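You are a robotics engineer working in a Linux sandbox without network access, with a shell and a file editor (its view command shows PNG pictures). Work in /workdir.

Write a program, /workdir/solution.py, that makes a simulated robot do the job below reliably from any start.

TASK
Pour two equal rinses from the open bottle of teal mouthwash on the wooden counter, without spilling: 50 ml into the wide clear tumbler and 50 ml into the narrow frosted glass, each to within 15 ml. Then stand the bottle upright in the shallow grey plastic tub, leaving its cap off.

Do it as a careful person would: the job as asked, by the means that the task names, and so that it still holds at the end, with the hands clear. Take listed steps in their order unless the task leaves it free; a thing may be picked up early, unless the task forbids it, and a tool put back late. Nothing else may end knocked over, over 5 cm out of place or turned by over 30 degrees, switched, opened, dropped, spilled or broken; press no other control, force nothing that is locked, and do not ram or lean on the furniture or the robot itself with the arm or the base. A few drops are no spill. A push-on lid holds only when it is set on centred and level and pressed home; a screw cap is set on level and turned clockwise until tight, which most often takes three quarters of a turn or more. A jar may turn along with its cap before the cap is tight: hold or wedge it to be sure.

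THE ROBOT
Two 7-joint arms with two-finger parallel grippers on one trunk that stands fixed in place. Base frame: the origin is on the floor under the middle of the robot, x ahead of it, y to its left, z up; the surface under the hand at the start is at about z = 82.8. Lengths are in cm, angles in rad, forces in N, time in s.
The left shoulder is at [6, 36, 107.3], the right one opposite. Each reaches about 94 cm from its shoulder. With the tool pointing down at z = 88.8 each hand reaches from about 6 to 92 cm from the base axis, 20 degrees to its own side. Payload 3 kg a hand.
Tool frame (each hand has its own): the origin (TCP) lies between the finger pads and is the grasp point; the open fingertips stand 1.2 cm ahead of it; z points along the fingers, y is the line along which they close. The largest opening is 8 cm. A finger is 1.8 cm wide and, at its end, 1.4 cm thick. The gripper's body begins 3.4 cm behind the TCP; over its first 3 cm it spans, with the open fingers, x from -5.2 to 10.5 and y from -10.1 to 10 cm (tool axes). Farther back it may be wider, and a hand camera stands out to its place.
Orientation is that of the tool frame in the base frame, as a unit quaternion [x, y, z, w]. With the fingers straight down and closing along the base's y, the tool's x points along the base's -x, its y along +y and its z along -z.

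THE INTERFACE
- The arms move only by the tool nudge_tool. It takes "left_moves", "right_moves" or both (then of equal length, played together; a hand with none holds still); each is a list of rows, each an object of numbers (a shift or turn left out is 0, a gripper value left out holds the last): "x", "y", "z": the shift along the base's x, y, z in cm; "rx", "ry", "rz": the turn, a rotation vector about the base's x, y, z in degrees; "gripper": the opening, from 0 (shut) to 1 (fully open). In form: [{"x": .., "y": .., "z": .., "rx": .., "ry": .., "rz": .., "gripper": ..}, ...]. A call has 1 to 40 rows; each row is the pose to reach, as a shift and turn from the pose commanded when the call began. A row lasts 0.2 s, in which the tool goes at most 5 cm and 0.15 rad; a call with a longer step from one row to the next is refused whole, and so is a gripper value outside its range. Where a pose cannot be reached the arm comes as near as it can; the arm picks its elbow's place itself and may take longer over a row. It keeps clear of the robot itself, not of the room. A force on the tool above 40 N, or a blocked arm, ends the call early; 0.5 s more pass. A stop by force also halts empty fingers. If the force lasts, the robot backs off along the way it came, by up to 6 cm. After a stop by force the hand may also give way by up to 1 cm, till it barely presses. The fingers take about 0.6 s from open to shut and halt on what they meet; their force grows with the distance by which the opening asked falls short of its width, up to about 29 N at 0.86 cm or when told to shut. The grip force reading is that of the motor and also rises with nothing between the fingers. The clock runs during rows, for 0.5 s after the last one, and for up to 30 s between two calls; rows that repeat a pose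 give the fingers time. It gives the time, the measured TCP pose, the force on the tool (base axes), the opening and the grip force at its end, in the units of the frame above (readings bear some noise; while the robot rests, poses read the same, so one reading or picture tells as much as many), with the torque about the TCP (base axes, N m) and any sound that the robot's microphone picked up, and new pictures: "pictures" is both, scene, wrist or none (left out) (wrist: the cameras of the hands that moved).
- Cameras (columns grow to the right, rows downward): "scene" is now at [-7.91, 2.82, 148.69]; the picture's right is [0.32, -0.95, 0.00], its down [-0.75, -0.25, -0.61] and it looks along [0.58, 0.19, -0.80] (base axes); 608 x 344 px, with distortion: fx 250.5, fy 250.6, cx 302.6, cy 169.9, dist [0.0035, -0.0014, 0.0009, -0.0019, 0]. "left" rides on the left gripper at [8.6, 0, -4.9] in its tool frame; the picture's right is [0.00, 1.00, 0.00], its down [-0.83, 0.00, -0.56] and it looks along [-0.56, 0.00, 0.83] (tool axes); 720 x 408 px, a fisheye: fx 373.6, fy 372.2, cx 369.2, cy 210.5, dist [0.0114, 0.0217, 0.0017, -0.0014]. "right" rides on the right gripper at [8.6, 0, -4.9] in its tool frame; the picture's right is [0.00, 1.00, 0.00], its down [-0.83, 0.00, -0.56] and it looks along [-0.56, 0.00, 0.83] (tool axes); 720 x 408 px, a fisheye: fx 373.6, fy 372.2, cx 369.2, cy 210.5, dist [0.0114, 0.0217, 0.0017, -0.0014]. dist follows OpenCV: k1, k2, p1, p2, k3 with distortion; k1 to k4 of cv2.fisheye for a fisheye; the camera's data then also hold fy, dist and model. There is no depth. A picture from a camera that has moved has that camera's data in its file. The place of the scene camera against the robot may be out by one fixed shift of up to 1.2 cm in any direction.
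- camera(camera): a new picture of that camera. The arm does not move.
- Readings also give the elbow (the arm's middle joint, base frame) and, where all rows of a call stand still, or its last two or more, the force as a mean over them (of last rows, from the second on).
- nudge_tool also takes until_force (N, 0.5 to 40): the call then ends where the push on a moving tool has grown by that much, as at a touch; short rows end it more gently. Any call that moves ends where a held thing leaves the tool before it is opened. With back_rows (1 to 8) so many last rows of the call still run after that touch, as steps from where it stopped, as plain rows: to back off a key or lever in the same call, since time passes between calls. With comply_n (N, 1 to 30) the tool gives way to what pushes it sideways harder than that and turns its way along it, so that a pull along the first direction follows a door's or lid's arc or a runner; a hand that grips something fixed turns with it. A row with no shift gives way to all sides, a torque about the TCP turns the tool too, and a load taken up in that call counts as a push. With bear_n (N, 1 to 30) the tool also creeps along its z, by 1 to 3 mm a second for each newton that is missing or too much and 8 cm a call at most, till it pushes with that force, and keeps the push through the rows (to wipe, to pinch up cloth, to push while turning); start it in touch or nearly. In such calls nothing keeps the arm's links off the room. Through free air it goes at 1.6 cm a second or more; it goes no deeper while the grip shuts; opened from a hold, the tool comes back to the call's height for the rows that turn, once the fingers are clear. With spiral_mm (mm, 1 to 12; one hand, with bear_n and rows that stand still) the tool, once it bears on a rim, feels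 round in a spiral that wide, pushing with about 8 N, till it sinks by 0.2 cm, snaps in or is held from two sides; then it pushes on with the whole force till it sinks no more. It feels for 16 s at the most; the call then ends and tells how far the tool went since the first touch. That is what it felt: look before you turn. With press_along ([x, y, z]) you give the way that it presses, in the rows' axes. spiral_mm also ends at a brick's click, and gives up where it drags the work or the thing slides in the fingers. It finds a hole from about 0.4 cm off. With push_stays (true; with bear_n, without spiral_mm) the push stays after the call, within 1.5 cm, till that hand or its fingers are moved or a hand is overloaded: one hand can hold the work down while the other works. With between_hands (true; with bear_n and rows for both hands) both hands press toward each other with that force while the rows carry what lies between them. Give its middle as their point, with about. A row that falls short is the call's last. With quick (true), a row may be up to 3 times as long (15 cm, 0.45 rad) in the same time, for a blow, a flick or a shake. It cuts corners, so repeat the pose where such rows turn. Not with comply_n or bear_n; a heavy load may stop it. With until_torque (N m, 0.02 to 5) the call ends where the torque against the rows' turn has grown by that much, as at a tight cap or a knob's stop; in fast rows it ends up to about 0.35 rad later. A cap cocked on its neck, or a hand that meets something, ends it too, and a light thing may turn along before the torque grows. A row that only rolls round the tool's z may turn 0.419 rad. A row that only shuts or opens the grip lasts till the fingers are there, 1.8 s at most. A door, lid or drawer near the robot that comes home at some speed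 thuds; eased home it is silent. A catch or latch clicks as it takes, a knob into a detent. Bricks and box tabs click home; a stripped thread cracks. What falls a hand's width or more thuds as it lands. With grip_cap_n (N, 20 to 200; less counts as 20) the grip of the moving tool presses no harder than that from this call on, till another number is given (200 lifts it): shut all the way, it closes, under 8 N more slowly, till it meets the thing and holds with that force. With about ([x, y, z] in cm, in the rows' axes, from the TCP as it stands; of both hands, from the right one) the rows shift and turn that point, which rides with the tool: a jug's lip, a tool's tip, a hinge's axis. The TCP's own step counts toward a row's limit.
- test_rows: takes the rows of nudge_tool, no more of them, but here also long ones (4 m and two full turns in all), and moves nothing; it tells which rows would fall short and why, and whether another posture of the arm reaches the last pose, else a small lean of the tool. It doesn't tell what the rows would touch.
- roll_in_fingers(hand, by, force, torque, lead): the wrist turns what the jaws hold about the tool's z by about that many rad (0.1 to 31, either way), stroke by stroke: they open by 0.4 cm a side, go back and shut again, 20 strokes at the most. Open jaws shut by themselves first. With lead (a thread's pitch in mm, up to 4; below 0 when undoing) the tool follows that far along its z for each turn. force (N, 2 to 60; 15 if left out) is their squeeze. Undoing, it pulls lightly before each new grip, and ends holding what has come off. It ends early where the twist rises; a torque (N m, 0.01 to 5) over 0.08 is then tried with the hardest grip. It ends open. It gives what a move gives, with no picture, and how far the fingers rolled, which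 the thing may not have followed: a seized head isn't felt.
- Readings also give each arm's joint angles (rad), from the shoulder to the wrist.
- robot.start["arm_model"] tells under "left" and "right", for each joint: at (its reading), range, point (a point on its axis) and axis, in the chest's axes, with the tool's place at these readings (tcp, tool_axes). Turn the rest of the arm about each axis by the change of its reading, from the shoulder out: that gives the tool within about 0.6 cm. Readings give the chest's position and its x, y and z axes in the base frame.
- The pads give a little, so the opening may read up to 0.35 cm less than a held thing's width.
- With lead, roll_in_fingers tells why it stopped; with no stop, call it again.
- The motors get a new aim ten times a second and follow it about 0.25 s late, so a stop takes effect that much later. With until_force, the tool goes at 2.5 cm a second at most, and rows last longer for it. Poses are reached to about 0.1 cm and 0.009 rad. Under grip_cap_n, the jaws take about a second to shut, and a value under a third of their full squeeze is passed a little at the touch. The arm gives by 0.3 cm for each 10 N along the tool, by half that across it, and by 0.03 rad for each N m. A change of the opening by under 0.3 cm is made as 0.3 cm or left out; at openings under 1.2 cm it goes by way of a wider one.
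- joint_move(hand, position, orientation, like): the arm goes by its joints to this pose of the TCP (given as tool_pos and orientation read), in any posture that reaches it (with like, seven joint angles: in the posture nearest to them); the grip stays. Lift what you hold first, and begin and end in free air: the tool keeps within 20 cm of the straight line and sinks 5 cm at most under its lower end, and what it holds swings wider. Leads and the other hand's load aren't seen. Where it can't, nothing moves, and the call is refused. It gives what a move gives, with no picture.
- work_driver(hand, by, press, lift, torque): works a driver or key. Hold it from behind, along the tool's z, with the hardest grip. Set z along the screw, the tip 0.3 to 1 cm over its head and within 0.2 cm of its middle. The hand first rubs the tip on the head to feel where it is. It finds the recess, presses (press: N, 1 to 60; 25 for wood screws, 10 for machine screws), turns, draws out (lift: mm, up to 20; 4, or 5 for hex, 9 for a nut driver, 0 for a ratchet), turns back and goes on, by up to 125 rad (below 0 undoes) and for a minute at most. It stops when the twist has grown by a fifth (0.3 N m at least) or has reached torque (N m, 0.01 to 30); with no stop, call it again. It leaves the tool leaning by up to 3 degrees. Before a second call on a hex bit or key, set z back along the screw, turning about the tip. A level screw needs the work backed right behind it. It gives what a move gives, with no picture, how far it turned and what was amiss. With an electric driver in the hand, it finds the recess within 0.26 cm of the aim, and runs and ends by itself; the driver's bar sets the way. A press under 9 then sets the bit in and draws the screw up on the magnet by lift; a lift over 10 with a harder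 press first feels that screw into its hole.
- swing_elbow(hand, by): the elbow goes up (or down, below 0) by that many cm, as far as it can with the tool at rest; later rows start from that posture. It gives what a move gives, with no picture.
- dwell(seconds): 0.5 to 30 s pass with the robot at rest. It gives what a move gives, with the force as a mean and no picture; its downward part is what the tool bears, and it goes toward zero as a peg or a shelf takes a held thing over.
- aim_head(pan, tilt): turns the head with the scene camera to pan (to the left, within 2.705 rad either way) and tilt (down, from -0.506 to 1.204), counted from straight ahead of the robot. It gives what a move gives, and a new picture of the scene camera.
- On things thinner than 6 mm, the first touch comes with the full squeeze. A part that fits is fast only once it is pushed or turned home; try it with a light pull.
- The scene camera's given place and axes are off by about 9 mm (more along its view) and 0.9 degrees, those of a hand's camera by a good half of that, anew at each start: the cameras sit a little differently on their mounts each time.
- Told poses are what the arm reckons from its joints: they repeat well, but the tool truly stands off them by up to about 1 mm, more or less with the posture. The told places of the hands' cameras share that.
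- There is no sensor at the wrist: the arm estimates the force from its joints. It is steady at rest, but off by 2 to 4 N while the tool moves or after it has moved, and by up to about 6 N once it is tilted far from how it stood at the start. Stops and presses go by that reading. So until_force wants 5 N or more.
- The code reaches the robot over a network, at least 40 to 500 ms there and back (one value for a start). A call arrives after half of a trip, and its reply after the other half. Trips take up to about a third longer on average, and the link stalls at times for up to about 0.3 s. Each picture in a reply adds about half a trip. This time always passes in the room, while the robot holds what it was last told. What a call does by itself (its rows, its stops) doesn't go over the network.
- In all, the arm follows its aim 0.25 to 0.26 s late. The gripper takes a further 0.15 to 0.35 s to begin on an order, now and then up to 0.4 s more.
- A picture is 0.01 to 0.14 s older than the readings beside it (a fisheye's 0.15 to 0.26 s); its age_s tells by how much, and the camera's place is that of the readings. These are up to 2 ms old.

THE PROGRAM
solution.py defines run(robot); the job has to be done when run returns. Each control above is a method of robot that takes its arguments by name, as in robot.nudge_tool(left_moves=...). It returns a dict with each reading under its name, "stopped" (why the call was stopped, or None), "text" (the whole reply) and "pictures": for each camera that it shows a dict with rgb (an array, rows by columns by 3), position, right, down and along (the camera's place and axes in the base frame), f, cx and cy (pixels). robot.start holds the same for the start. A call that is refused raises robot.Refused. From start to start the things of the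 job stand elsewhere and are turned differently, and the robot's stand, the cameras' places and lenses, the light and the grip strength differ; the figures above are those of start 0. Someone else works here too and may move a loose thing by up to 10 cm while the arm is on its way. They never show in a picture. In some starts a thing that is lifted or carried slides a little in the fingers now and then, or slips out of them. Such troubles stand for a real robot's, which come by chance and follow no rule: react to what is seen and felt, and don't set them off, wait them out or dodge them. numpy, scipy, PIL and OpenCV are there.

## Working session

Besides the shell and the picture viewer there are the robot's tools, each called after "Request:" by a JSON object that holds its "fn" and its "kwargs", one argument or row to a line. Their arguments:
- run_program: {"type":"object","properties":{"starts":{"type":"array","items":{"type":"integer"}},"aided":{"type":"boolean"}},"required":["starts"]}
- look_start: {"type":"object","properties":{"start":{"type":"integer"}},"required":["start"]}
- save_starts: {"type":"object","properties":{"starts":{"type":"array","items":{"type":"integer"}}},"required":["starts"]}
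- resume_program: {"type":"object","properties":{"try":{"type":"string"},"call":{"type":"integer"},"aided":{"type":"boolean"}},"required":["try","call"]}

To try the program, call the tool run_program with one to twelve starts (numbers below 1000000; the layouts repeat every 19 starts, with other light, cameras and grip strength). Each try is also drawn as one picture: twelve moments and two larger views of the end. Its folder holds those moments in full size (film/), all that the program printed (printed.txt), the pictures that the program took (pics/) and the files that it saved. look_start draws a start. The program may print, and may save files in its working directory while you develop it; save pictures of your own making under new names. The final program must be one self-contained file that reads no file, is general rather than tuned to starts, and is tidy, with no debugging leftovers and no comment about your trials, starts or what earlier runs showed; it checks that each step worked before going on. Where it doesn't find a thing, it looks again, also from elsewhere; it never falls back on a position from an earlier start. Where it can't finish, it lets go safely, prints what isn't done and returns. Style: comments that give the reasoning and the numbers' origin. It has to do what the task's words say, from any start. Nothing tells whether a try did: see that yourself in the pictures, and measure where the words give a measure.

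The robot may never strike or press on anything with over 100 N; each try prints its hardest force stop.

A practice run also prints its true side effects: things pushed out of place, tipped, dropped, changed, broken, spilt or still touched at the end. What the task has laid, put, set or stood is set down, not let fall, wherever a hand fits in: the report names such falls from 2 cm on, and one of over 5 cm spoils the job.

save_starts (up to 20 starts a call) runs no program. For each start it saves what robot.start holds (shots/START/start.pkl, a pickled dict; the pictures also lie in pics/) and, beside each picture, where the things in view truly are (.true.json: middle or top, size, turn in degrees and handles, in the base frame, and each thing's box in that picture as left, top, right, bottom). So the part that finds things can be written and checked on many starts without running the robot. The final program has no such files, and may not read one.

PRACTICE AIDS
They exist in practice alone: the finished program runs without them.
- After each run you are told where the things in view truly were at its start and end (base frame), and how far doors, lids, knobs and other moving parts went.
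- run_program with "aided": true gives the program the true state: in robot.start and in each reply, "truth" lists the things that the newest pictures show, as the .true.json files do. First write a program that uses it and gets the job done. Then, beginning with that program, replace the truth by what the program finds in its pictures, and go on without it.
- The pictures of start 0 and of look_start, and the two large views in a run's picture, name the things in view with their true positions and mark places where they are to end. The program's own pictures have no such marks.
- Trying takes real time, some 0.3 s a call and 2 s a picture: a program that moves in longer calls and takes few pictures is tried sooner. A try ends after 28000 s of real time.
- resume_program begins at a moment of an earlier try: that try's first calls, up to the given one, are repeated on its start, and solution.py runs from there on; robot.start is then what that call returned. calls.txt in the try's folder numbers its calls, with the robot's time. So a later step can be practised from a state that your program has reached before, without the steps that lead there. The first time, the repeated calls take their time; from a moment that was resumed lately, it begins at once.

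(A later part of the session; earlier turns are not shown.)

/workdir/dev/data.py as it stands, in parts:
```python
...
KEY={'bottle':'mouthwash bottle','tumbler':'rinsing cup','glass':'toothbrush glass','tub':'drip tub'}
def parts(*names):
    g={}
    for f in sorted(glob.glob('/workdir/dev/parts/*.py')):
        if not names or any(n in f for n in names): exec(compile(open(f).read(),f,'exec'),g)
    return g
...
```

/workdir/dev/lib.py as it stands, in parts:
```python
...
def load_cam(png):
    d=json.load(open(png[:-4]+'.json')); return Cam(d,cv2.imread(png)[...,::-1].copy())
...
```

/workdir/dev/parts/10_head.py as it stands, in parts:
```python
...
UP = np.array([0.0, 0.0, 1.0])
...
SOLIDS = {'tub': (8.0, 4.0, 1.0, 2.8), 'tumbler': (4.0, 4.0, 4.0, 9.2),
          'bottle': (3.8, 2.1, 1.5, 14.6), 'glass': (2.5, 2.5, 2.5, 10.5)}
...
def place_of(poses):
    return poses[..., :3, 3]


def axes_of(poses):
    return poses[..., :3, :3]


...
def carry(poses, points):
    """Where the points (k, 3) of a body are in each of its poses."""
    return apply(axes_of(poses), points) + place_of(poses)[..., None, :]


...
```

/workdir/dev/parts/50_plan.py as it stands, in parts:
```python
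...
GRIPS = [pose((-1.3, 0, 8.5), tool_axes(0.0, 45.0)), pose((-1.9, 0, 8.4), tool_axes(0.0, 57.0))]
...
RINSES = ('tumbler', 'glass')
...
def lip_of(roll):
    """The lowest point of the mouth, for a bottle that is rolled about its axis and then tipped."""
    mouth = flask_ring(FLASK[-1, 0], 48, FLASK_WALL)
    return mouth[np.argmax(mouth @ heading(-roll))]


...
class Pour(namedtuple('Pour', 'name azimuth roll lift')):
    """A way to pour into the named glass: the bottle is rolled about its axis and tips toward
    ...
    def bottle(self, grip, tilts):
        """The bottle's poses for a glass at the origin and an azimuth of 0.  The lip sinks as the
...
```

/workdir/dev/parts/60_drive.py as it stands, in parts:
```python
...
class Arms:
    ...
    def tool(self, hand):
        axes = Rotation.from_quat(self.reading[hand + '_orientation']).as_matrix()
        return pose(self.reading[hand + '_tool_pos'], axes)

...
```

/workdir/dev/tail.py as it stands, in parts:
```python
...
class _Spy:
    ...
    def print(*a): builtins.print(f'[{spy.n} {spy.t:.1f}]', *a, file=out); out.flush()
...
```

View /workdir/runs/009_start8/film.png

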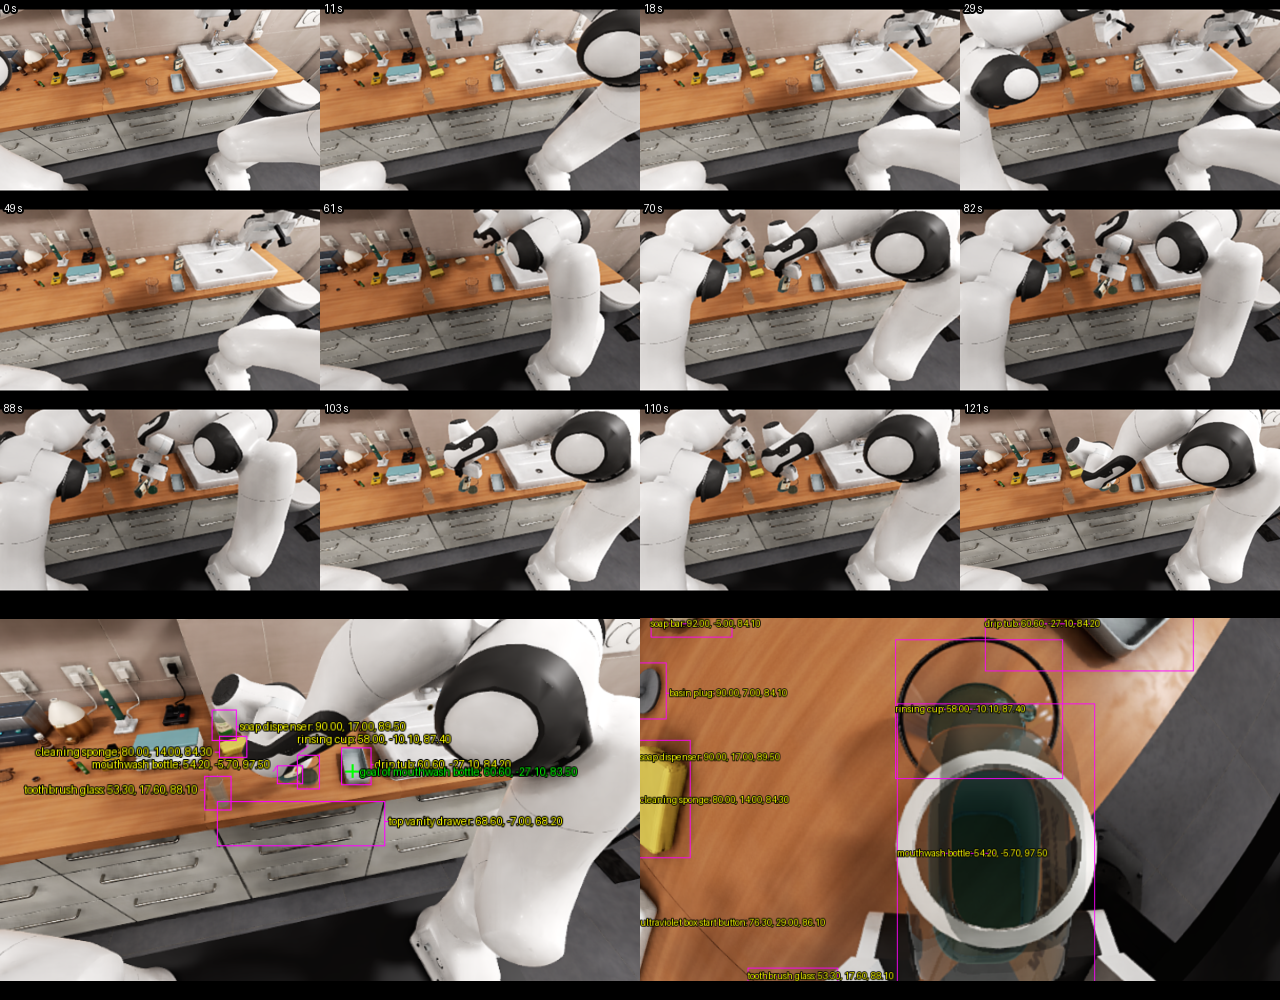

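```bash
cd /workdir/dev && cat >> data.py <<'E'
def calls(run):
    d=glob.glob(f'/workdir/runs/{run}')[0]; return d,pickle.load(open(d+'/calls.pkl','rb'))
def tr(reply,name):
    return next((t for t in reply.get('truth',[]) if t['name']==KEY[name]),None)
def pic(G,d,n,hand,mounts):
    from lib import load_cam
    c=load_cam(f'{d}/pics/{n:03d}_{hand}.png'); return G['View'](dict(c.d,rgb=c.rgb),mounts[hand])
E
cat > t11.py <<'E'
from data import *
G=parts(); globals().update(G)
for n in RINSES:
    t=np.arange(30,100,5.); b=Pour(n,0.,0,0).bottle(GRIPS[1],t); print(n,(carry(b,lip_of(0)[None])[:,0,2]-SOLIDS[n][3]).round(1))
for run in sys.argv[1:]:
    d,L=calls(run)
    for i,(n,k,kw,r,st,who) in enumerate(L[:-1]):
        if k=='camera' and who in('track','grasp') and tr(r,'bottle'):
            t=tr(r,'bottle'); h=kw['camera']; tool=st['tools'][h]; hold=L[i+1][4]['hold']
            if n<30: print(t)
            if not hold: continue
            B=tool@np.linalg.inv(hold['grip']); mid=carry(B,7.3*UP[None])[0]
            print(n,who,'err(tool)',((mid-t['centre'])@axes_of(tool)).round(2),'true mid',((t['centre']-place_of(tool))@axes_of(tool)).round(2),'tilt est %.1f true %s'%(np.degrees(np.arccos(B[2,2])),t['tilt']),'slid %.2f'%hold['slid'])
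E
python t11.py 009_start3 009_start8
```

```text
tumbler [12.  10.   8.8  8.   7.3  6.3  6.   5.3  4.8  4.3  3.5  3.5  3.8  4.3]
glass [10.2  9.   7.8  7.2  6.5  6.   5.2  4.5  3.3  2.8  3.   3.2  3.8  4. ]
{'name': 'mouthwash bottle', 'centre': [68.5, -15.1, 90.1], 'size': [7.6, 4.2, 14.6], 'yaw': -110.0, 'tilt': 0, 'foot_top_z': [82.8, 97.4]}
{'name': 'mouthwash bottle', 'centre': [68.5, -15.1, 90.1], 'size': [7.6, 4.2, 14.6], 'yaw': -110.0, 'tilt': 0, 'foot_top_z': [82.8, 97.4]}
26 grasp err(tool) [-0.04 -0.   -0.03] true mid [1.08 0.   2.01] tilt est 0.3 true 0 slid 0.00
{'name': 'mouthwash bottle', 'centre': [68.5, -15.1, 103.1], 'size': [7.6, 4.2, 14.6], 'yaw': -110.0, 'tilt': 0, 'foot_top_z': [95.8, 110.4]}
28 track err(tool) [0.23 0.01 0.48] true mid [ 1.02 -0.01  2.  ] tilt est 6.2 true 0 slid 0.62
39 track err(tool) [0.41 0.01 0.87] true mid [ 1.02 -0.01  2.  ] tilt est 10.6 true 0 slid 1.11
42 track err(tool) [0.33 0.02 1.07] true mid [ 1.15 -0.02  1.96] tilt est 1.1 true 11 slid 1.29
54 grasp err(tool) [0.16 0.01 0.09] true mid [-0.1  -0.01  1.66] tilt est 0.1 true 0 slid 0.00
56 track err(tool) [ 0.35 -0.04  0.74] true mid [-0.1   0.04  1.58] tilt est 6.5 true 0 slid 0.59
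62 track err(tool) [ 0.89 -0.    1.49] true mid [-0.22  0.    1.68] tilt est 19.5 true 36 slid 1.51
63 track err(tool) [ 1.79 -0.    2.57] true mid [-0.22  0.    1.68] tilt est 2.3 true 36 slid 2.88
68 track err(tool) [-1.25  0.04  0.56] true mid [-0.18 -0.04  1.68] tilt est 38.5 true 34 slid 1.43
80 grasp err(tool) [0.16 0.01 0.13] true mid [-0.05 -0.01  1.67] tilt est 0.2 true 0 slid 0.00
82 track err(tool) [0.35 0.07 0.87] true mid [-0.03 -0.07  1.6 ] tilt est 7.0 true 1 slid 0.70
88 track err(tool) [0.91 0.03 1.87] true mid [-0.05 -0.03  1.73] tilt est 17.0 true 37 slid 1.95
89 track err(tool) [1.49 0.03 2.46] true mid [-0.05 -0.03  1.73] tilt est 7.5 true 37 slid 2.71
94 track err(tool) [-1.77  0.02 -0.53] true mid [-0.09 -0.02  1.74] tilt est 44.0 true 30 slid 1.61
{'name': 'mouthwash bottle', 'centre': [77.3, -32.3, 90.1], 'size': [7.6, 4.2, 14.6], 'yaw': -66.0, 'tilt': 0, 'foot_top_z': [82.8, 97.4]}
{'name': 'mouthwash bottle', 'centre': [77.2, -32.3, 90.1], 'size': [7.6, 4.2, 14.6], 'yaw': -66.0, 'tilt': 1, 'foot_top_z': [82.8, 97.4]}
26 grasp err(tool) [ 0.03 -0.    0.11] true mid [0.89 0.   1.8 ] tilt est 0.1 true 1 slid 0.00
{'name': 'mouthwash bottle', 'centre': [77.2, -32.3, 103.1], 'size': [7.6, 4.2, 14.6], 'yaw': -66.0, 'tilt': 1, 'foot_top_z': [95.8, 110.5]}
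28 track err(tool) [0.16 0.04 0.34] true mid [ 0.86 -0.04  1.83] tilt est 3.0 true 1 slid 0.32
34 track err(tool) [ 0.08 -0.04  0.42] true mid [0.94 0.04 1.77] tilt est 29.8 true 33 slid 0.34
37 track err(tool) [0.03 0.02 0.32] true mid [ 0.89 -0.02  1.8 ] tilt est 67.3 true 70 slid 0.28
51 track err(tool) [-0.24  0.02  0.64] true mid [ 0.94 -0.02  1.81] tilt est 75.5 true 78 slid 0.68
67 track err(tool) [-0.63 -0.02 -0.08] true mid [1.12 0.02 1.93] tilt est 35.4 true 30 slid 0.38
75 track err(tool) [-1.69  0.03 -1.54] true mid [ 1.4  -0.03  2.8 ] tilt est 53.5 true 29 slid 0.92
```

```bash
cd /workdir; ls; wc -l dev/parts/*.py; cat dev/parts/10_head.py dev/parts/20_see.py
```

```text
dev
pics
runs
shots
solution.py
start0
  183 dev/parts/10_head.py
  126 dev/parts/20_see.py
  122 dev/parts/25_find.py
   57 dev/parts/30_room.py
  165 dev/parts/40_arm.py
  123 dev/parts/50_plan.py
   66 dev/parts/60_drive.py
  408 dev/parts/70_job.py
 1250 total
"""Pour 50 ml of mouthwash into each of two glasses, then stand the bottle in the tub.

Both hand cameras first survey the counter; the rims that they see also correct the
cameras' mounts.  One hand then takes the flask by its flat faces and tips it forward in
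small steps while the other hand's camera reads the level in the glass.  Where one grip or
one arm cannot do the next step, the bottle is stood on free wood and taken anew.

Lengths are in cm, volumes in ml, angles in degrees unless a name or comment says rad.
A pose is a 4 x 4 matrix; most functions take whole arrays of them.
"""
import itertools
from collections import namedtuple

import cv2
import numpy as np
from scipy import ndimage, optimize
from scipy.spatial.transform import Rotation

TOP = 82.8                      # height of the counter, from the robot's description
UP = np.array([0.0, 0.0, 1.0])
SIDE = {'left': 1, 'right': -1}
OTHER = {'left': 'right', 'right': 'left'}
COUNTER = (30, -55), (108, 45)  # the part of the counter that the hands can work on
RINSE = 50.0

# Sizes of the things, measured in rectified close-ups.  Heights count from the counter.
# The flask's section is a superellipse of power 4; the rows are (height, half width), and
# its half thickness is FLASK_FLAT times its half width.  A round white collar rings the neck.
FLASK = np.array([(0.0, 3.6), (0.3, 3.8), (9.6, 3.8), (10.4, 3.55), (12.4, 1.4), (14.6, 1.4)])
FLASK_FLAT = 4.2 / 7.6
FLASK_WALL = 0.12
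COLLAR_HEIGHT = 12.55
TUB_FLOOR = 0.4
# Each thing as an obstacle: half length, half width, radius of its corners, height.
SOLIDS = {'tub': (8.0, 4.0, 1.0, 2.8), 'tumbler': (4.0, 4.0, 4.0, 9.2),
          'bottle': (3.8, 2.1, 1.5, 14.6), 'glass': (2.5, 2.5, 2.5, 10.5)}
# What is looked for in pictures: the height of each thing's rim and the radii of its edges.
RIMS = {'tub': (2.5, None), 'tumbler': (9.15, (3.7, 3.95)),
        'bottle': (COLLAR_HEIGHT, (1.34, 1.66)), 'glass': (10.5, (2.3, 2.5))}
# The hollow of each glass: height of its floor, radius there, growth of the radius per cm.
HOLLOWS = {'tumbler': (0.9, 3.2, 0.06), 'glass': (0.9, 2.0, 0.03)}

Thing = namedtuple('Thing', 'place yaw')


class Unfinished(Exception):
    """The job cannot go on; the text says why."""


class Setback(Exception):
    """A step did not go as planned and has to be planned anew; the text says what was noticed."""


# ---------------------------------------------------------------------------- geometry

def norm(v):
    return np.linalg.norm(v, axis=-1)


def unit(v):
    return v / (norm(v)[..., None] + 1e-12)


def dot(a, b):
    return (a * b).sum(-1)


def across(v, axis):
    """The part of v at right angles to the axis."""
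    return v - axis * dot(v, axis)[..., None]


def heading(azimuth):
    a = np.radians(azimuth)
    return np.stack([np.cos(a), np.sin(a), 0 * a], -1)


def azimuth_of(v):
    return np.degrees(np.arctan2(v[..., 1], v[..., 0]))


def wrap(angle, period=360.0):
    return (angle + period / 2) % period - period / 2


def grid(*values):
    """All combinations of the values, as one flat array for each."""
    return [v.ravel() for v in np.meshgrid(*(np.array(v, float) for v in values), indexing='ij')]


def turn(vector):
    """Rotation matrices of rotation vectors."""
    v = np.asarray(vector, float)
    return Rotation.from_rotvec(v.reshape(-1, 3), degrees=True).as_matrix().reshape(v.shape + (3,))


def turn_of(matrix):
    return Rotation.from_matrix(matrix).as_rotvec(degrees=True)


def about(axis, angle):
    """Rotation matrices about the y (1) or z (2) axis."""
    return turn(np.multiply.outer(angle, np.eye(3)[axis]))


def apply(matrix, points):
    """Turn the points (k, 3) by each of the matrices (..., 3, 3)."""
    return points @ np.swapaxes(matrix, -1, -2)


def pose(place, axes):
    out = np.zeros(np.broadcast_shapes(np.shape(place)[:-1], axes.shape[:-2]) + (4, 4))
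    out[..., :3, :3], out[..., :3, 3], out[..., 3, 3] = axes, place, 1
    return out


def place_of(poses):
    return poses[..., :3, 3]


def axes_of(poses):
    return poses[..., :3, :3]


def shifted(poses, by):
    return pose(place_of(poses) + by, axes_of(poses))


def carry(poses, points):
    """Where the points (k, 3) of a body are in each of its poses."""
    return apply(axes_of(poses), points) + place_of(poses)[..., None, :]


def standing(thing):
    return pose(thing.place, about(2, thing.yaw))


def tool_axes(azimuth, pitch):
    """Fingers that point to this azimuth, by pitch below the level, the camera over or ahead of them."""
    return about(2, azimuth) @ about(1, pitch) @ np.array([[0, 0, 1], [0, -1, 0], [1, 0, 0.0]])


def descend(misfit, first, steps, fine):
    """The nearest minimum of a function that has no usable slope."""
    simplex = np.array(first, float) + np.vstack([np.zeros(len(steps)), np.diag(steps)])
    options = dict(initial_simplex=simplex, xatol=fine, fatol=np.inf)
    return optimize.minimize(misfit, simplex[0], method='Nelder-Mead', options=options).x


def superellipse(half_x, half_y, power, count):
    """Points on such an outline in the plane z = 0, about evenly spaced, and their normals."""
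    d = heading(np.arange(count) * 360.0 / count) * [half_x, half_y, 0]
    points = d / ((np.abs(d[:, :2] / [half_x, half_y]) ** power).sum(1) ** (1 / power))[:, None]
    normals = np.sign(points) * np.abs(points) ** (power - 1) / np.array([half_x, half_y, 1]) ** power
    return points, unit(normals)


def flask_ring(height, count=24, inset=0.0):
    half = np.interp(height, *FLASK.T)
    return superellipse(half - inset, half * FLASK_FLAT - inset, 4, count)[0] + height * UP


def rim_outline(name, yaw=0.0):
    """Points on the edges of a thing's rim, about its middle, and their normals."""
    if name == 'tub':
        # A rounded rectangle, with a wall of 0.3 cm; the long side lies along yaw.
        edges = [superellipse(*(np.array(SOLIDS[name][:2]) - wall), 9, 200) for wall in (0.05, 0.35)]
    else:
        edges = [superellipse(r, r, 2, 96) for r in RIMS[name][1]]
    return tuple(apply(about(2, yaw), np.vstack(part)) for part in zip(*edges))


def corner(a, b):
    """Distance from a body, given the distances from two of its faces that meet at right angles."""
    return np.hypot(np.maximum(a, 0), np.maximum(b, 0)) + np.minimum(np.maximum(a, b), 0)


def gap_to(name, thing, points):
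    """Distance of the points from a standing thing; below 0 inside it."""
    length, width, rounding, height = SOLIDS[name]
    local = np.abs((points - thing.place) @ about(2, thing.yaw))
    beside = corner(local[..., 0] - length + rounding, local[..., 1] - width + rounding) - rounding
    return corner(beside, points[..., 2] - TOP - height)


# ---------------------------------------------------------------------------- pictures

class View:
    """A hand camera's picture.  mount, shared by all views of that camera, corrects its told
    pose by a shift (cm) and a turn (degrees) in the camera's own axes."""

    def __init__(self, picture, mount):
        self.rgb = picture['rgb'].astype(np.float32)
        # On this scale a change by the same share counts the same, in light or in shade.
        self.tones = np.log(self.rgb + 20)
        # By what share green exceeds red: about 0.15 on mouthwash, 0 on grey, -0.2 on wood.
        self.tealness = (self.rgb[..., 1] - self.rgb[..., 0]) / (self.rgb[..., 1] + self.rgb[..., 0] + 20)
        self.mount = mount
        self.told = pose(picture['position'], np.column_stack([picture[k] for k in ('right', 'down', 'along')]))
        self.focal = np.array([picture['f'], picture['fy']])
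        self.middle = np.array([picture['cx'], picture['cy']])
        self.series = np.r_[np.array(picture['dist'])[::-1], 1.0]

    def pose(self):
        return self.told @ pose(self.mount[:3], turn(self.mount[3:]))

    def project(self, points):
        camera = self.pose()
        p = (points - place_of(camera)) @ axes_of(camera)
        radius = np.hypot(p[..., 0], p[..., 1]) + 1e-9
        angle = np.arctan2(radius, p[..., 2])
        stretch = angle * np.polyval(self.series, np.minimum(angle, 1.5) ** 2) / radius
        return p[..., :2] * stretch[..., None] * self.focal + self.middle

    def shows(self, pixels, border=2):
        size = np.array(self.rgb.shape[1::-1])
        return ((pixels > border) & (pixels < size - 1 - border)).all(-1)

    def covered(self, row_sums, points):
        """The sum of an image inside the outline of the convex body with these corners, to a
        fraction of a pixel.  row_sums is the image summed up along its rows (Green's theorem)."""
        hull = cv2.convexHull(self.project(points).astype(np.float32))[:, 0]
        steps = np.roll(hull, -1, 0) - hull
        parts = (np.arange(24) + 0.5) / 24
        path = hull[:, None] + steps[:, None] * parts[:, None] - [0.5, 0]
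        sums = ndimage.map_coordinates(row_sums, [path[..., 1], path[..., 0]], order=1, mode='nearest')
        return float(sums.mean(1) @ steps[:, 1])

    def wood(self):
        """Where the picture shows the counter: the hue of most of its orange pixels, in light or
        in shade.  Tiles and basin, even where the wood colours them, are bluer by over 0.08."""
        r, g, b = np.moveaxis(cv2.GaussianBlur(self.rgb, (0, 0), 1.0), -1, 0) + 1
        green, blue = g / r, b / r
        orange = (r > 60) & (green < 0.8) & (blue < 0.6)
        if orange.sum() < 1000:
            return np.zeros_like(orange)
        return (r > 22) & (np.abs(green - np.median(green[orange])) < 0.08) & (blue < np.median(blue[orange]) + 0.08)


def sample(image, pixels):
    """The image at these pixels (rows, columns, 2)."""
    p = pixels.astype(np.float32)
    return cv2.remap(image, p[..., 0], p[..., 1], cv2.INTER_LINEAR, borderMode=cv2.BORDER_REPLICATE)


class Sheet:
    """A level grid of points with the given spacing: rows run along x, columns along y."""

    def __init__(self, low, high, step):
        self.low, self.step = np.array(low[:2], float), step
        x, y = (np.arange(a, b + step / 2, step) for a, b in zip(low[:2], high[:2]))
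        self.xy = np.stack(np.meshgrid(x, y, indexing='ij'), -1)

    def at(self, z):
        return np.dstack([self.xy, np.full(self.xy.shape[:2], z)])

    def within(self, distance, of):
        return norm(self.xy - of[:2]) <= distance

    def peak(self, score):
        """The place and value of the highest score, refined by a parabola."""
        i = np.array(np.unravel_index(np.argmax(score), score.shape))
        value, offset = score[tuple(i)], np.zeros(2)
        for axis, d in enumerate(np.eye(2, dtype=int)):
            if 0 < i[axis] < score.shape[axis] - 1:
                before, after = score[tuple(i - d)], score[tuple(i + d)]
                offset[axis] = (before - after) / (2 * (before - 2 * value + after) - 1e-9)
        return self.low + (i + offset) * self.step, float(value)


def edge_field(view, points, step):
    """For each point of a grid, (cos, sin) of twice the direction of the edge seen there: of
    length 1 at a clear edge, 0 where there is none.  Doubling the angle makes light and dark
    rims, lines and steps all count alike, as glass shows them on changing backgrounds.
    An edge is clear if the tone changes by more than about 12 % per cm."""
    pixels = view.project(points)
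    image = cv2.GaussianBlur(sample(view.tones, pixels), (0, 0), min(0.09 / step, 1.0))
    a, b = (cv2.Sobel(image, cv2.CV_32F, dx, 1 - dx, scale=1 / 8) for dx in (0, 1))
    aa, bb, ab = dot(a, a), dot(b, b), dot(a, b)
    weight = view.shows(pixels) / (aa + bb + (0.12 * step) ** 2)
    return (np.dstack([aa - bb, 2 * ab]) * weight[..., None]).astype(np.float32)


def rim_field(view, sheet, name):
    return edge_field(view, sheet.at(TOP + RIMS[name][0]), sheet.step)


def rim_score(field, sheet, name, yaw=0.0):
    """For each place, how well the edges follow the thing's rim standing there: up to 1."""
    points, normals = rim_outline(name, yaw)
    reach = int(np.abs(points).max() / sheet.step) + 2
    cells = points[:, :2] / sheet.step + reach
    doubled = heading(2 * azimuth_of(normals))[:, :2] / len(points)
    kernel = np.zeros((2 * reach + 1, 2 * reach + 1, 2), np.float32)
    for neighbour in itertools.product((0, 1), repeat=2):
        cell = np.floor(cells).astype(int) + neighbour
        np.add.at(kernel, tuple(cell.T), doubled * np.prod(1 - np.abs(cells - cell), 1)[:, None])
    return sum(cv2.filter2D(field[..., k], -1, kernel[..., k], borderType=cv2.BORDER_CONSTANT) for k in (0, 1))


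def sight(view, name, thing, within):
    """The best match for a thing's rim within that distance of its place: (place, score)."""
    room = within + SOLIDS[name][0] + 2
    sheet = Sheet(thing.place - room, thing.place + room, 0.1)
    score = rim_score(rim_field(view, sheet, name), sheet, name, thing.yaw)
    rough, best = sheet.peak(score * sheet.within(within, thing.place))
    # A blurred rim scores well over a patch of 0.5 cm; the rim stands in the middle of that.
    smooth = ndimage.gaussian_filter(score, 3) * sheet.within(0.6, rough)
    return np.r_[sheet.peak(smooth)[0], TOP], best
```

```bash
cd /workdir; cat dev/parts/25_find.py dev/parts/30_room.py
```

```text
# ---------------------------------------------------------------------------- finding things

def search(views, name, sheet, allowed, slack, yaws):
    """The allowed place at which the views, each off by up to slack, agree best on the thing's
    rim: (thing, score).  A rim scores 0.6 to 0.9 where it stands and under 0.5 elsewhere."""
    fields = [rim_field(view, sheet, name) for view in views]
    found = []
    for yaw in yaws if name == 'tub' else (0.0,):
        scores = [ndimage.maximum_filter(rim_score(field, sheet, name, yaw), 1 + 2 * round(slack / sheet.step))
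                  for field in fields]
        # Fingers and other things hide a rim in some views, so only the four best ones count.
        votes = np.sort(np.maximum(scores, 0), 0)[-4:].mean(0) * allowed
        place, rank = sheet.peak(ndimage.gaussian_filter(votes, 0.6 * slack / sheet.step))
        found.append((rank, Thing(np.r_[place, TOP], yaw), float(votes[sheet.within(0.5, place)].max())))
    return max(found, key=lambda f: f[0])[1:]


def search_counter(views, slack):
    """The best match for each thing on the whole counter, none standing in another, and its score."""
    sheet = Sheet(*COUNTER, 0.25)
    # The shoulder of the soap dispenser passes for the narrow glass's rim, but its foot is
    # green, where the empty glasses let the wood shine through.
    feet = np.median([sample(view.tealness, view.project(sheet.at(TOP + 1))) for view in views], 0)
    things, scores = {}, {}
    for name in SOLIDS:
        allowed = ndimage.gaussian_filter(feet, 2) < 0.03 if name in HOLLOWS else np.ones(feet.shape, bool)
        for other, thing in things.items():
            allowed &= gap_to(other, thing, sheet.at(TOP)) > 1.0
        things[name], scores[name] = search(views, name, sheet, allowed, slack, np.arange(0.0, 180.0, 7.5))
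    return things, scores


def search_near(views, name, thing, within):
    """The best match for a thing within that distance of where it was, and its score."""
    for reach, slack, swing in ((within, 0.4, np.arange(-90.0, 90.0, 5.0)), (0.8, 0.1, np.arange(-4.0, 4.1))):
        room = reach + SOLIDS[name][0] + 2
        sheet = Sheet(thing.place - room, thing.place + room, max(slack / 2, 0.1))
        yaws = thing.yaw + (swing if within > 2 else swing[np.abs(swing) <= 5])
        found, score = search(views, name, sheet, sheet.within(reach, thing.place), slack, yaws)
        thing = found if name == 'tub' else thing._replace(place=found.place)
    return thing, score


def calibrate(views, things, mounts):
    """Correct the mounts, and the things' places, until all views agree on the rims' middles."""
    for within in (2.0, 0.8):
        marks = []
        for (k, name), view in itertools.product(enumerate(things), views):
            place, score = sight(view, name, things[name], within)
            if score > 0.5:
                marks.append((k, RIMS[name][0], view, view.project(place + RIMS[name][0] * UP), score))

        def misfit(x):
            for hand, mount in zip(SIDE, x[:12].reshape(2, 6)):
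                mounts[hand][:] = mount
            xy = x[12:].reshape(-1, 2)
            # A clear rim is found to 0.6 pixels.  The mounts are off by about 0.5 cm and degrees.
            errors = [(view.project(np.r_[xy[k], TOP + height]) - pixel) * score / 0.5
                      for k, height, view, pixel, score in marks]
            return np.concatenate(errors + [x[:12] / 0.5])

        first = np.concatenate([mounts[hand] for hand in SIDE] + [t.place[:2] for t in things.values()])
        x = optimize.least_squares(misfit, first, loss='soft_l1', f_scale=1.5).x
        misfit(x)
        for name, xy in zip(things, x[12:].reshape(-1, 2)):
            things[name] = things[name]._replace(place=np.r_[xy, TOP])
        things['tub'] = search_near(views, 'tub', things['tub'], 0.8)[0]


def read_bottle(views, place):
    """The yaw of the standing bottle's wide side and the level in it.  The surface of the
    mouthwash looks dark teal from everywhere, but for where the white collar hides it; the
    walls under it may show the label or mirror the wood, so they count only where they are teal."""
    evidence = []
    for view in views:
        if view.shows(view.project(flask_ring(8.0) + place)).all():
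            teal = np.clip((view.tealness - 0.03) / 0.04, -1, 1)
            teal = np.where(view.rgb[..., 1] < 115, teal, np.where(view.wood(), -1, -0.3))
            weight = norm(place_of(view.pose()) - place)
            evidence.append((view, weight, np.maximum(teal, 0).cumsum(1), np.minimum(teal, 0).cumsum(1)))

    def misfit(x):
        yaw, level, shift = x[0], np.clip(x[1], 1, 10), np.r_[np.clip(x[2:], -0.5, 0.5), 0]
        floor = apply(about(2, yaw), flask_ring(1.0, inset=FLASK_WALL)) - UP + place + shift
        surface = floor + level * UP
        return -sum(weight * (view.covered(plus, np.vstack([floor, surface])) + 1.5 * view.covered(minus, surface))
                    for view, weight, plus, minus in evidence)

    rough = min(zip(*grid(range(0, 180, 12), (3, 5, 7, 9), [0], [0])), key=misfit)
    yaw, level = descend(misfit, rough, (6, 1, 0.2, 0.2), 0.03)[:2]
    return yaw, float(np.clip(level, 1, 10))


def find_collar(view, bottle, within, lifts=(0.0,)):
    """By how much the collar is off its place on a bottle in this pose, in the bottle's axes,
    and its score.  lifts are the shifts along the bottle that are tried: the ring's size tells."""
    sheet = Sheet(-np.full(2, within + 2), np.full(2, within + 2), 0.05)
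    found = []
    for lift in lifts:
        field = edge_field(view, carry(bottle, sheet.at(COLLAR_HEIGHT + lift)), sheet.step)
        found.append(sheet.peak(rim_score(field, sheet, 'bottle') * sheet.within(within, np.zeros(2))))
    scores = np.array([score for _, score in found])
    weights = np.maximum(scores - 0.85 * scores.max(), 1e-9)
    return np.average([np.r_[xy, lift] for (xy, _), lift in zip(found, lifts)], 0, weights), scores.max()


def read_rinse(view, name, place):
    """How much mouthwash stands in a glass."""
    floor, radius, growth = HOLLOWS[name]
    teal = np.clip((view.tealness - 0.0) / 0.05, -1, 1).cumsum(1)
    circle = heading(np.arange(0, 360, 10))

    def misfit(x):
        depth, foot = np.clip(x[0], 0, 8), place + np.r_[np.clip(x[1:], -0.6, 0.6), floor]
        return -view.covered(teal, np.vstack([circle * radius, circle * (radius + growth * depth) + depth * UP]) + foot)

    rough = min(zip(*grid(np.arange(0, 7, 0.5), [0], [0])), key=misfit)
    x = descend(misfit, rough, (0.3, 0.2, 0.2), 0.01)
    depth = np.clip(x[0], 0, 8) * (misfit(x) < 0)
    return float(np.pi * (radius + growth * depth / 2) ** 2 * depth)


# ---------------------------------------------------------------------------- the room

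class Room:
    """What the arms keep clear of: counter, wall, basin, the things of the job and all else."""

    # The basin's height and the tap's, measured in pictures from the side.  Nothing that stands
    # farther than BACK from the wall is taller than the basin; the tap is 20 cm into the basin.
    BASIN, TALL, BACK = 8.3, 22.0, 19.0

    def __init__(self, views, things):
        self.things = things
        self.sheet = sheet = Sheet((20, -75), (115, 70), 0.5)
        woods = [view.wood().astype(np.float32) for view in views]

        def wood_behind(height):
            pixels = [view.project(sheet.at(TOP + height)) for view in views]
            return sum((sample(w, p) > 0.5) & v.shows(p) for v, w, p in zip(views, woods, pixels)) >= 2

        # Nothing stands at a point through which two views see the wood.
        empty = np.array([wood_behind(height) for height in np.arange(self.TALL)])
        x, y = np.moveaxis(sheet.xy, -1, 0)
        rows = x[empty[0][:, np.abs(y[0] + 7) < 18].mean(1) > 0.4, 0]
        if len(rows) < 40:
            raise Unfinished('the counter was not recognised')
        self.front, self.wall = rows[0], rows[-1] - 0.5
        self.basin = y[0, empty[0][(x[:, 0] > self.front + 8) & (x[:, 0] < self.wall - 3)].mean(0) > 0.4][0] - 0.2

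        height = np.where(empty.any(0), empty.argmax(0), self.TALL)
        height = np.where(x < self.wall - self.BACK, np.minimum(height, self.BASIN), height)
        # The basin and the things have better models, and glare hides the wood at the front.
        height[(x < self.front + 10) | (x > self.wall - 2) | (y < self.basin + 3)] = 0
        for name, thing in things.items():
            height[gap_to(name, thing, sheet.at(TOP)) < 3] = 0
        height[(x > self.wall - self.BACK) & (y < self.basin - 20)] = self.TALL
        height = ndimage.maximum_filter(ndimage.grey_opening(height, 3), 3)[::2, ::2]
        self.clutter = ndimage.distance_transform_edt(height[..., None] <= np.arange(40) - 0.5 * (np.arange(40) > 0))

    def gap(self, points, skip=()):
        """Distance of each point from the nearest obstacle, but for those named in skip."""
        x, y, z = points[..., 0], points[..., 1], points[..., 2] - TOP
        cells = np.stack([x - self.sheet.low[0], y - self.sheet.low[1], z])
        # The basin begins 4.5 cm behind the counter's edge; its corners are rounded by 1.5 cm.
        beside_basin = corner(self.front + 6 - x, y - self.basin + 1.5) - 1.5
        gaps = [self.wall - x, corner(beside_basin, z - self.BASIN),
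                ndimage.map_coordinates(self.clutter, cells, order=1, mode='nearest') - 0.3]
        if 'counter' not in skip:
            gaps.append(z)
        gaps += [gap_to(name, thing, points) for name, thing in self.things.items() if name not in skip]
        return np.min(gaps, 0)

    def free_spots(self):
        """Places on bare wood where the bottle can stand in any yaw, with 3 cm to spare."""
        x, y = grid(np.arange(self.front + 7, self.wall - 10, 4), np.arange(self.basin + 8, COUNTER[1][1] - 15, 4))
        spots = np.column_stack([x, y, np.full_like(x, TOP)])
        return spots[self.gap(spots, ('counter', 'bottle')) > 7]
```

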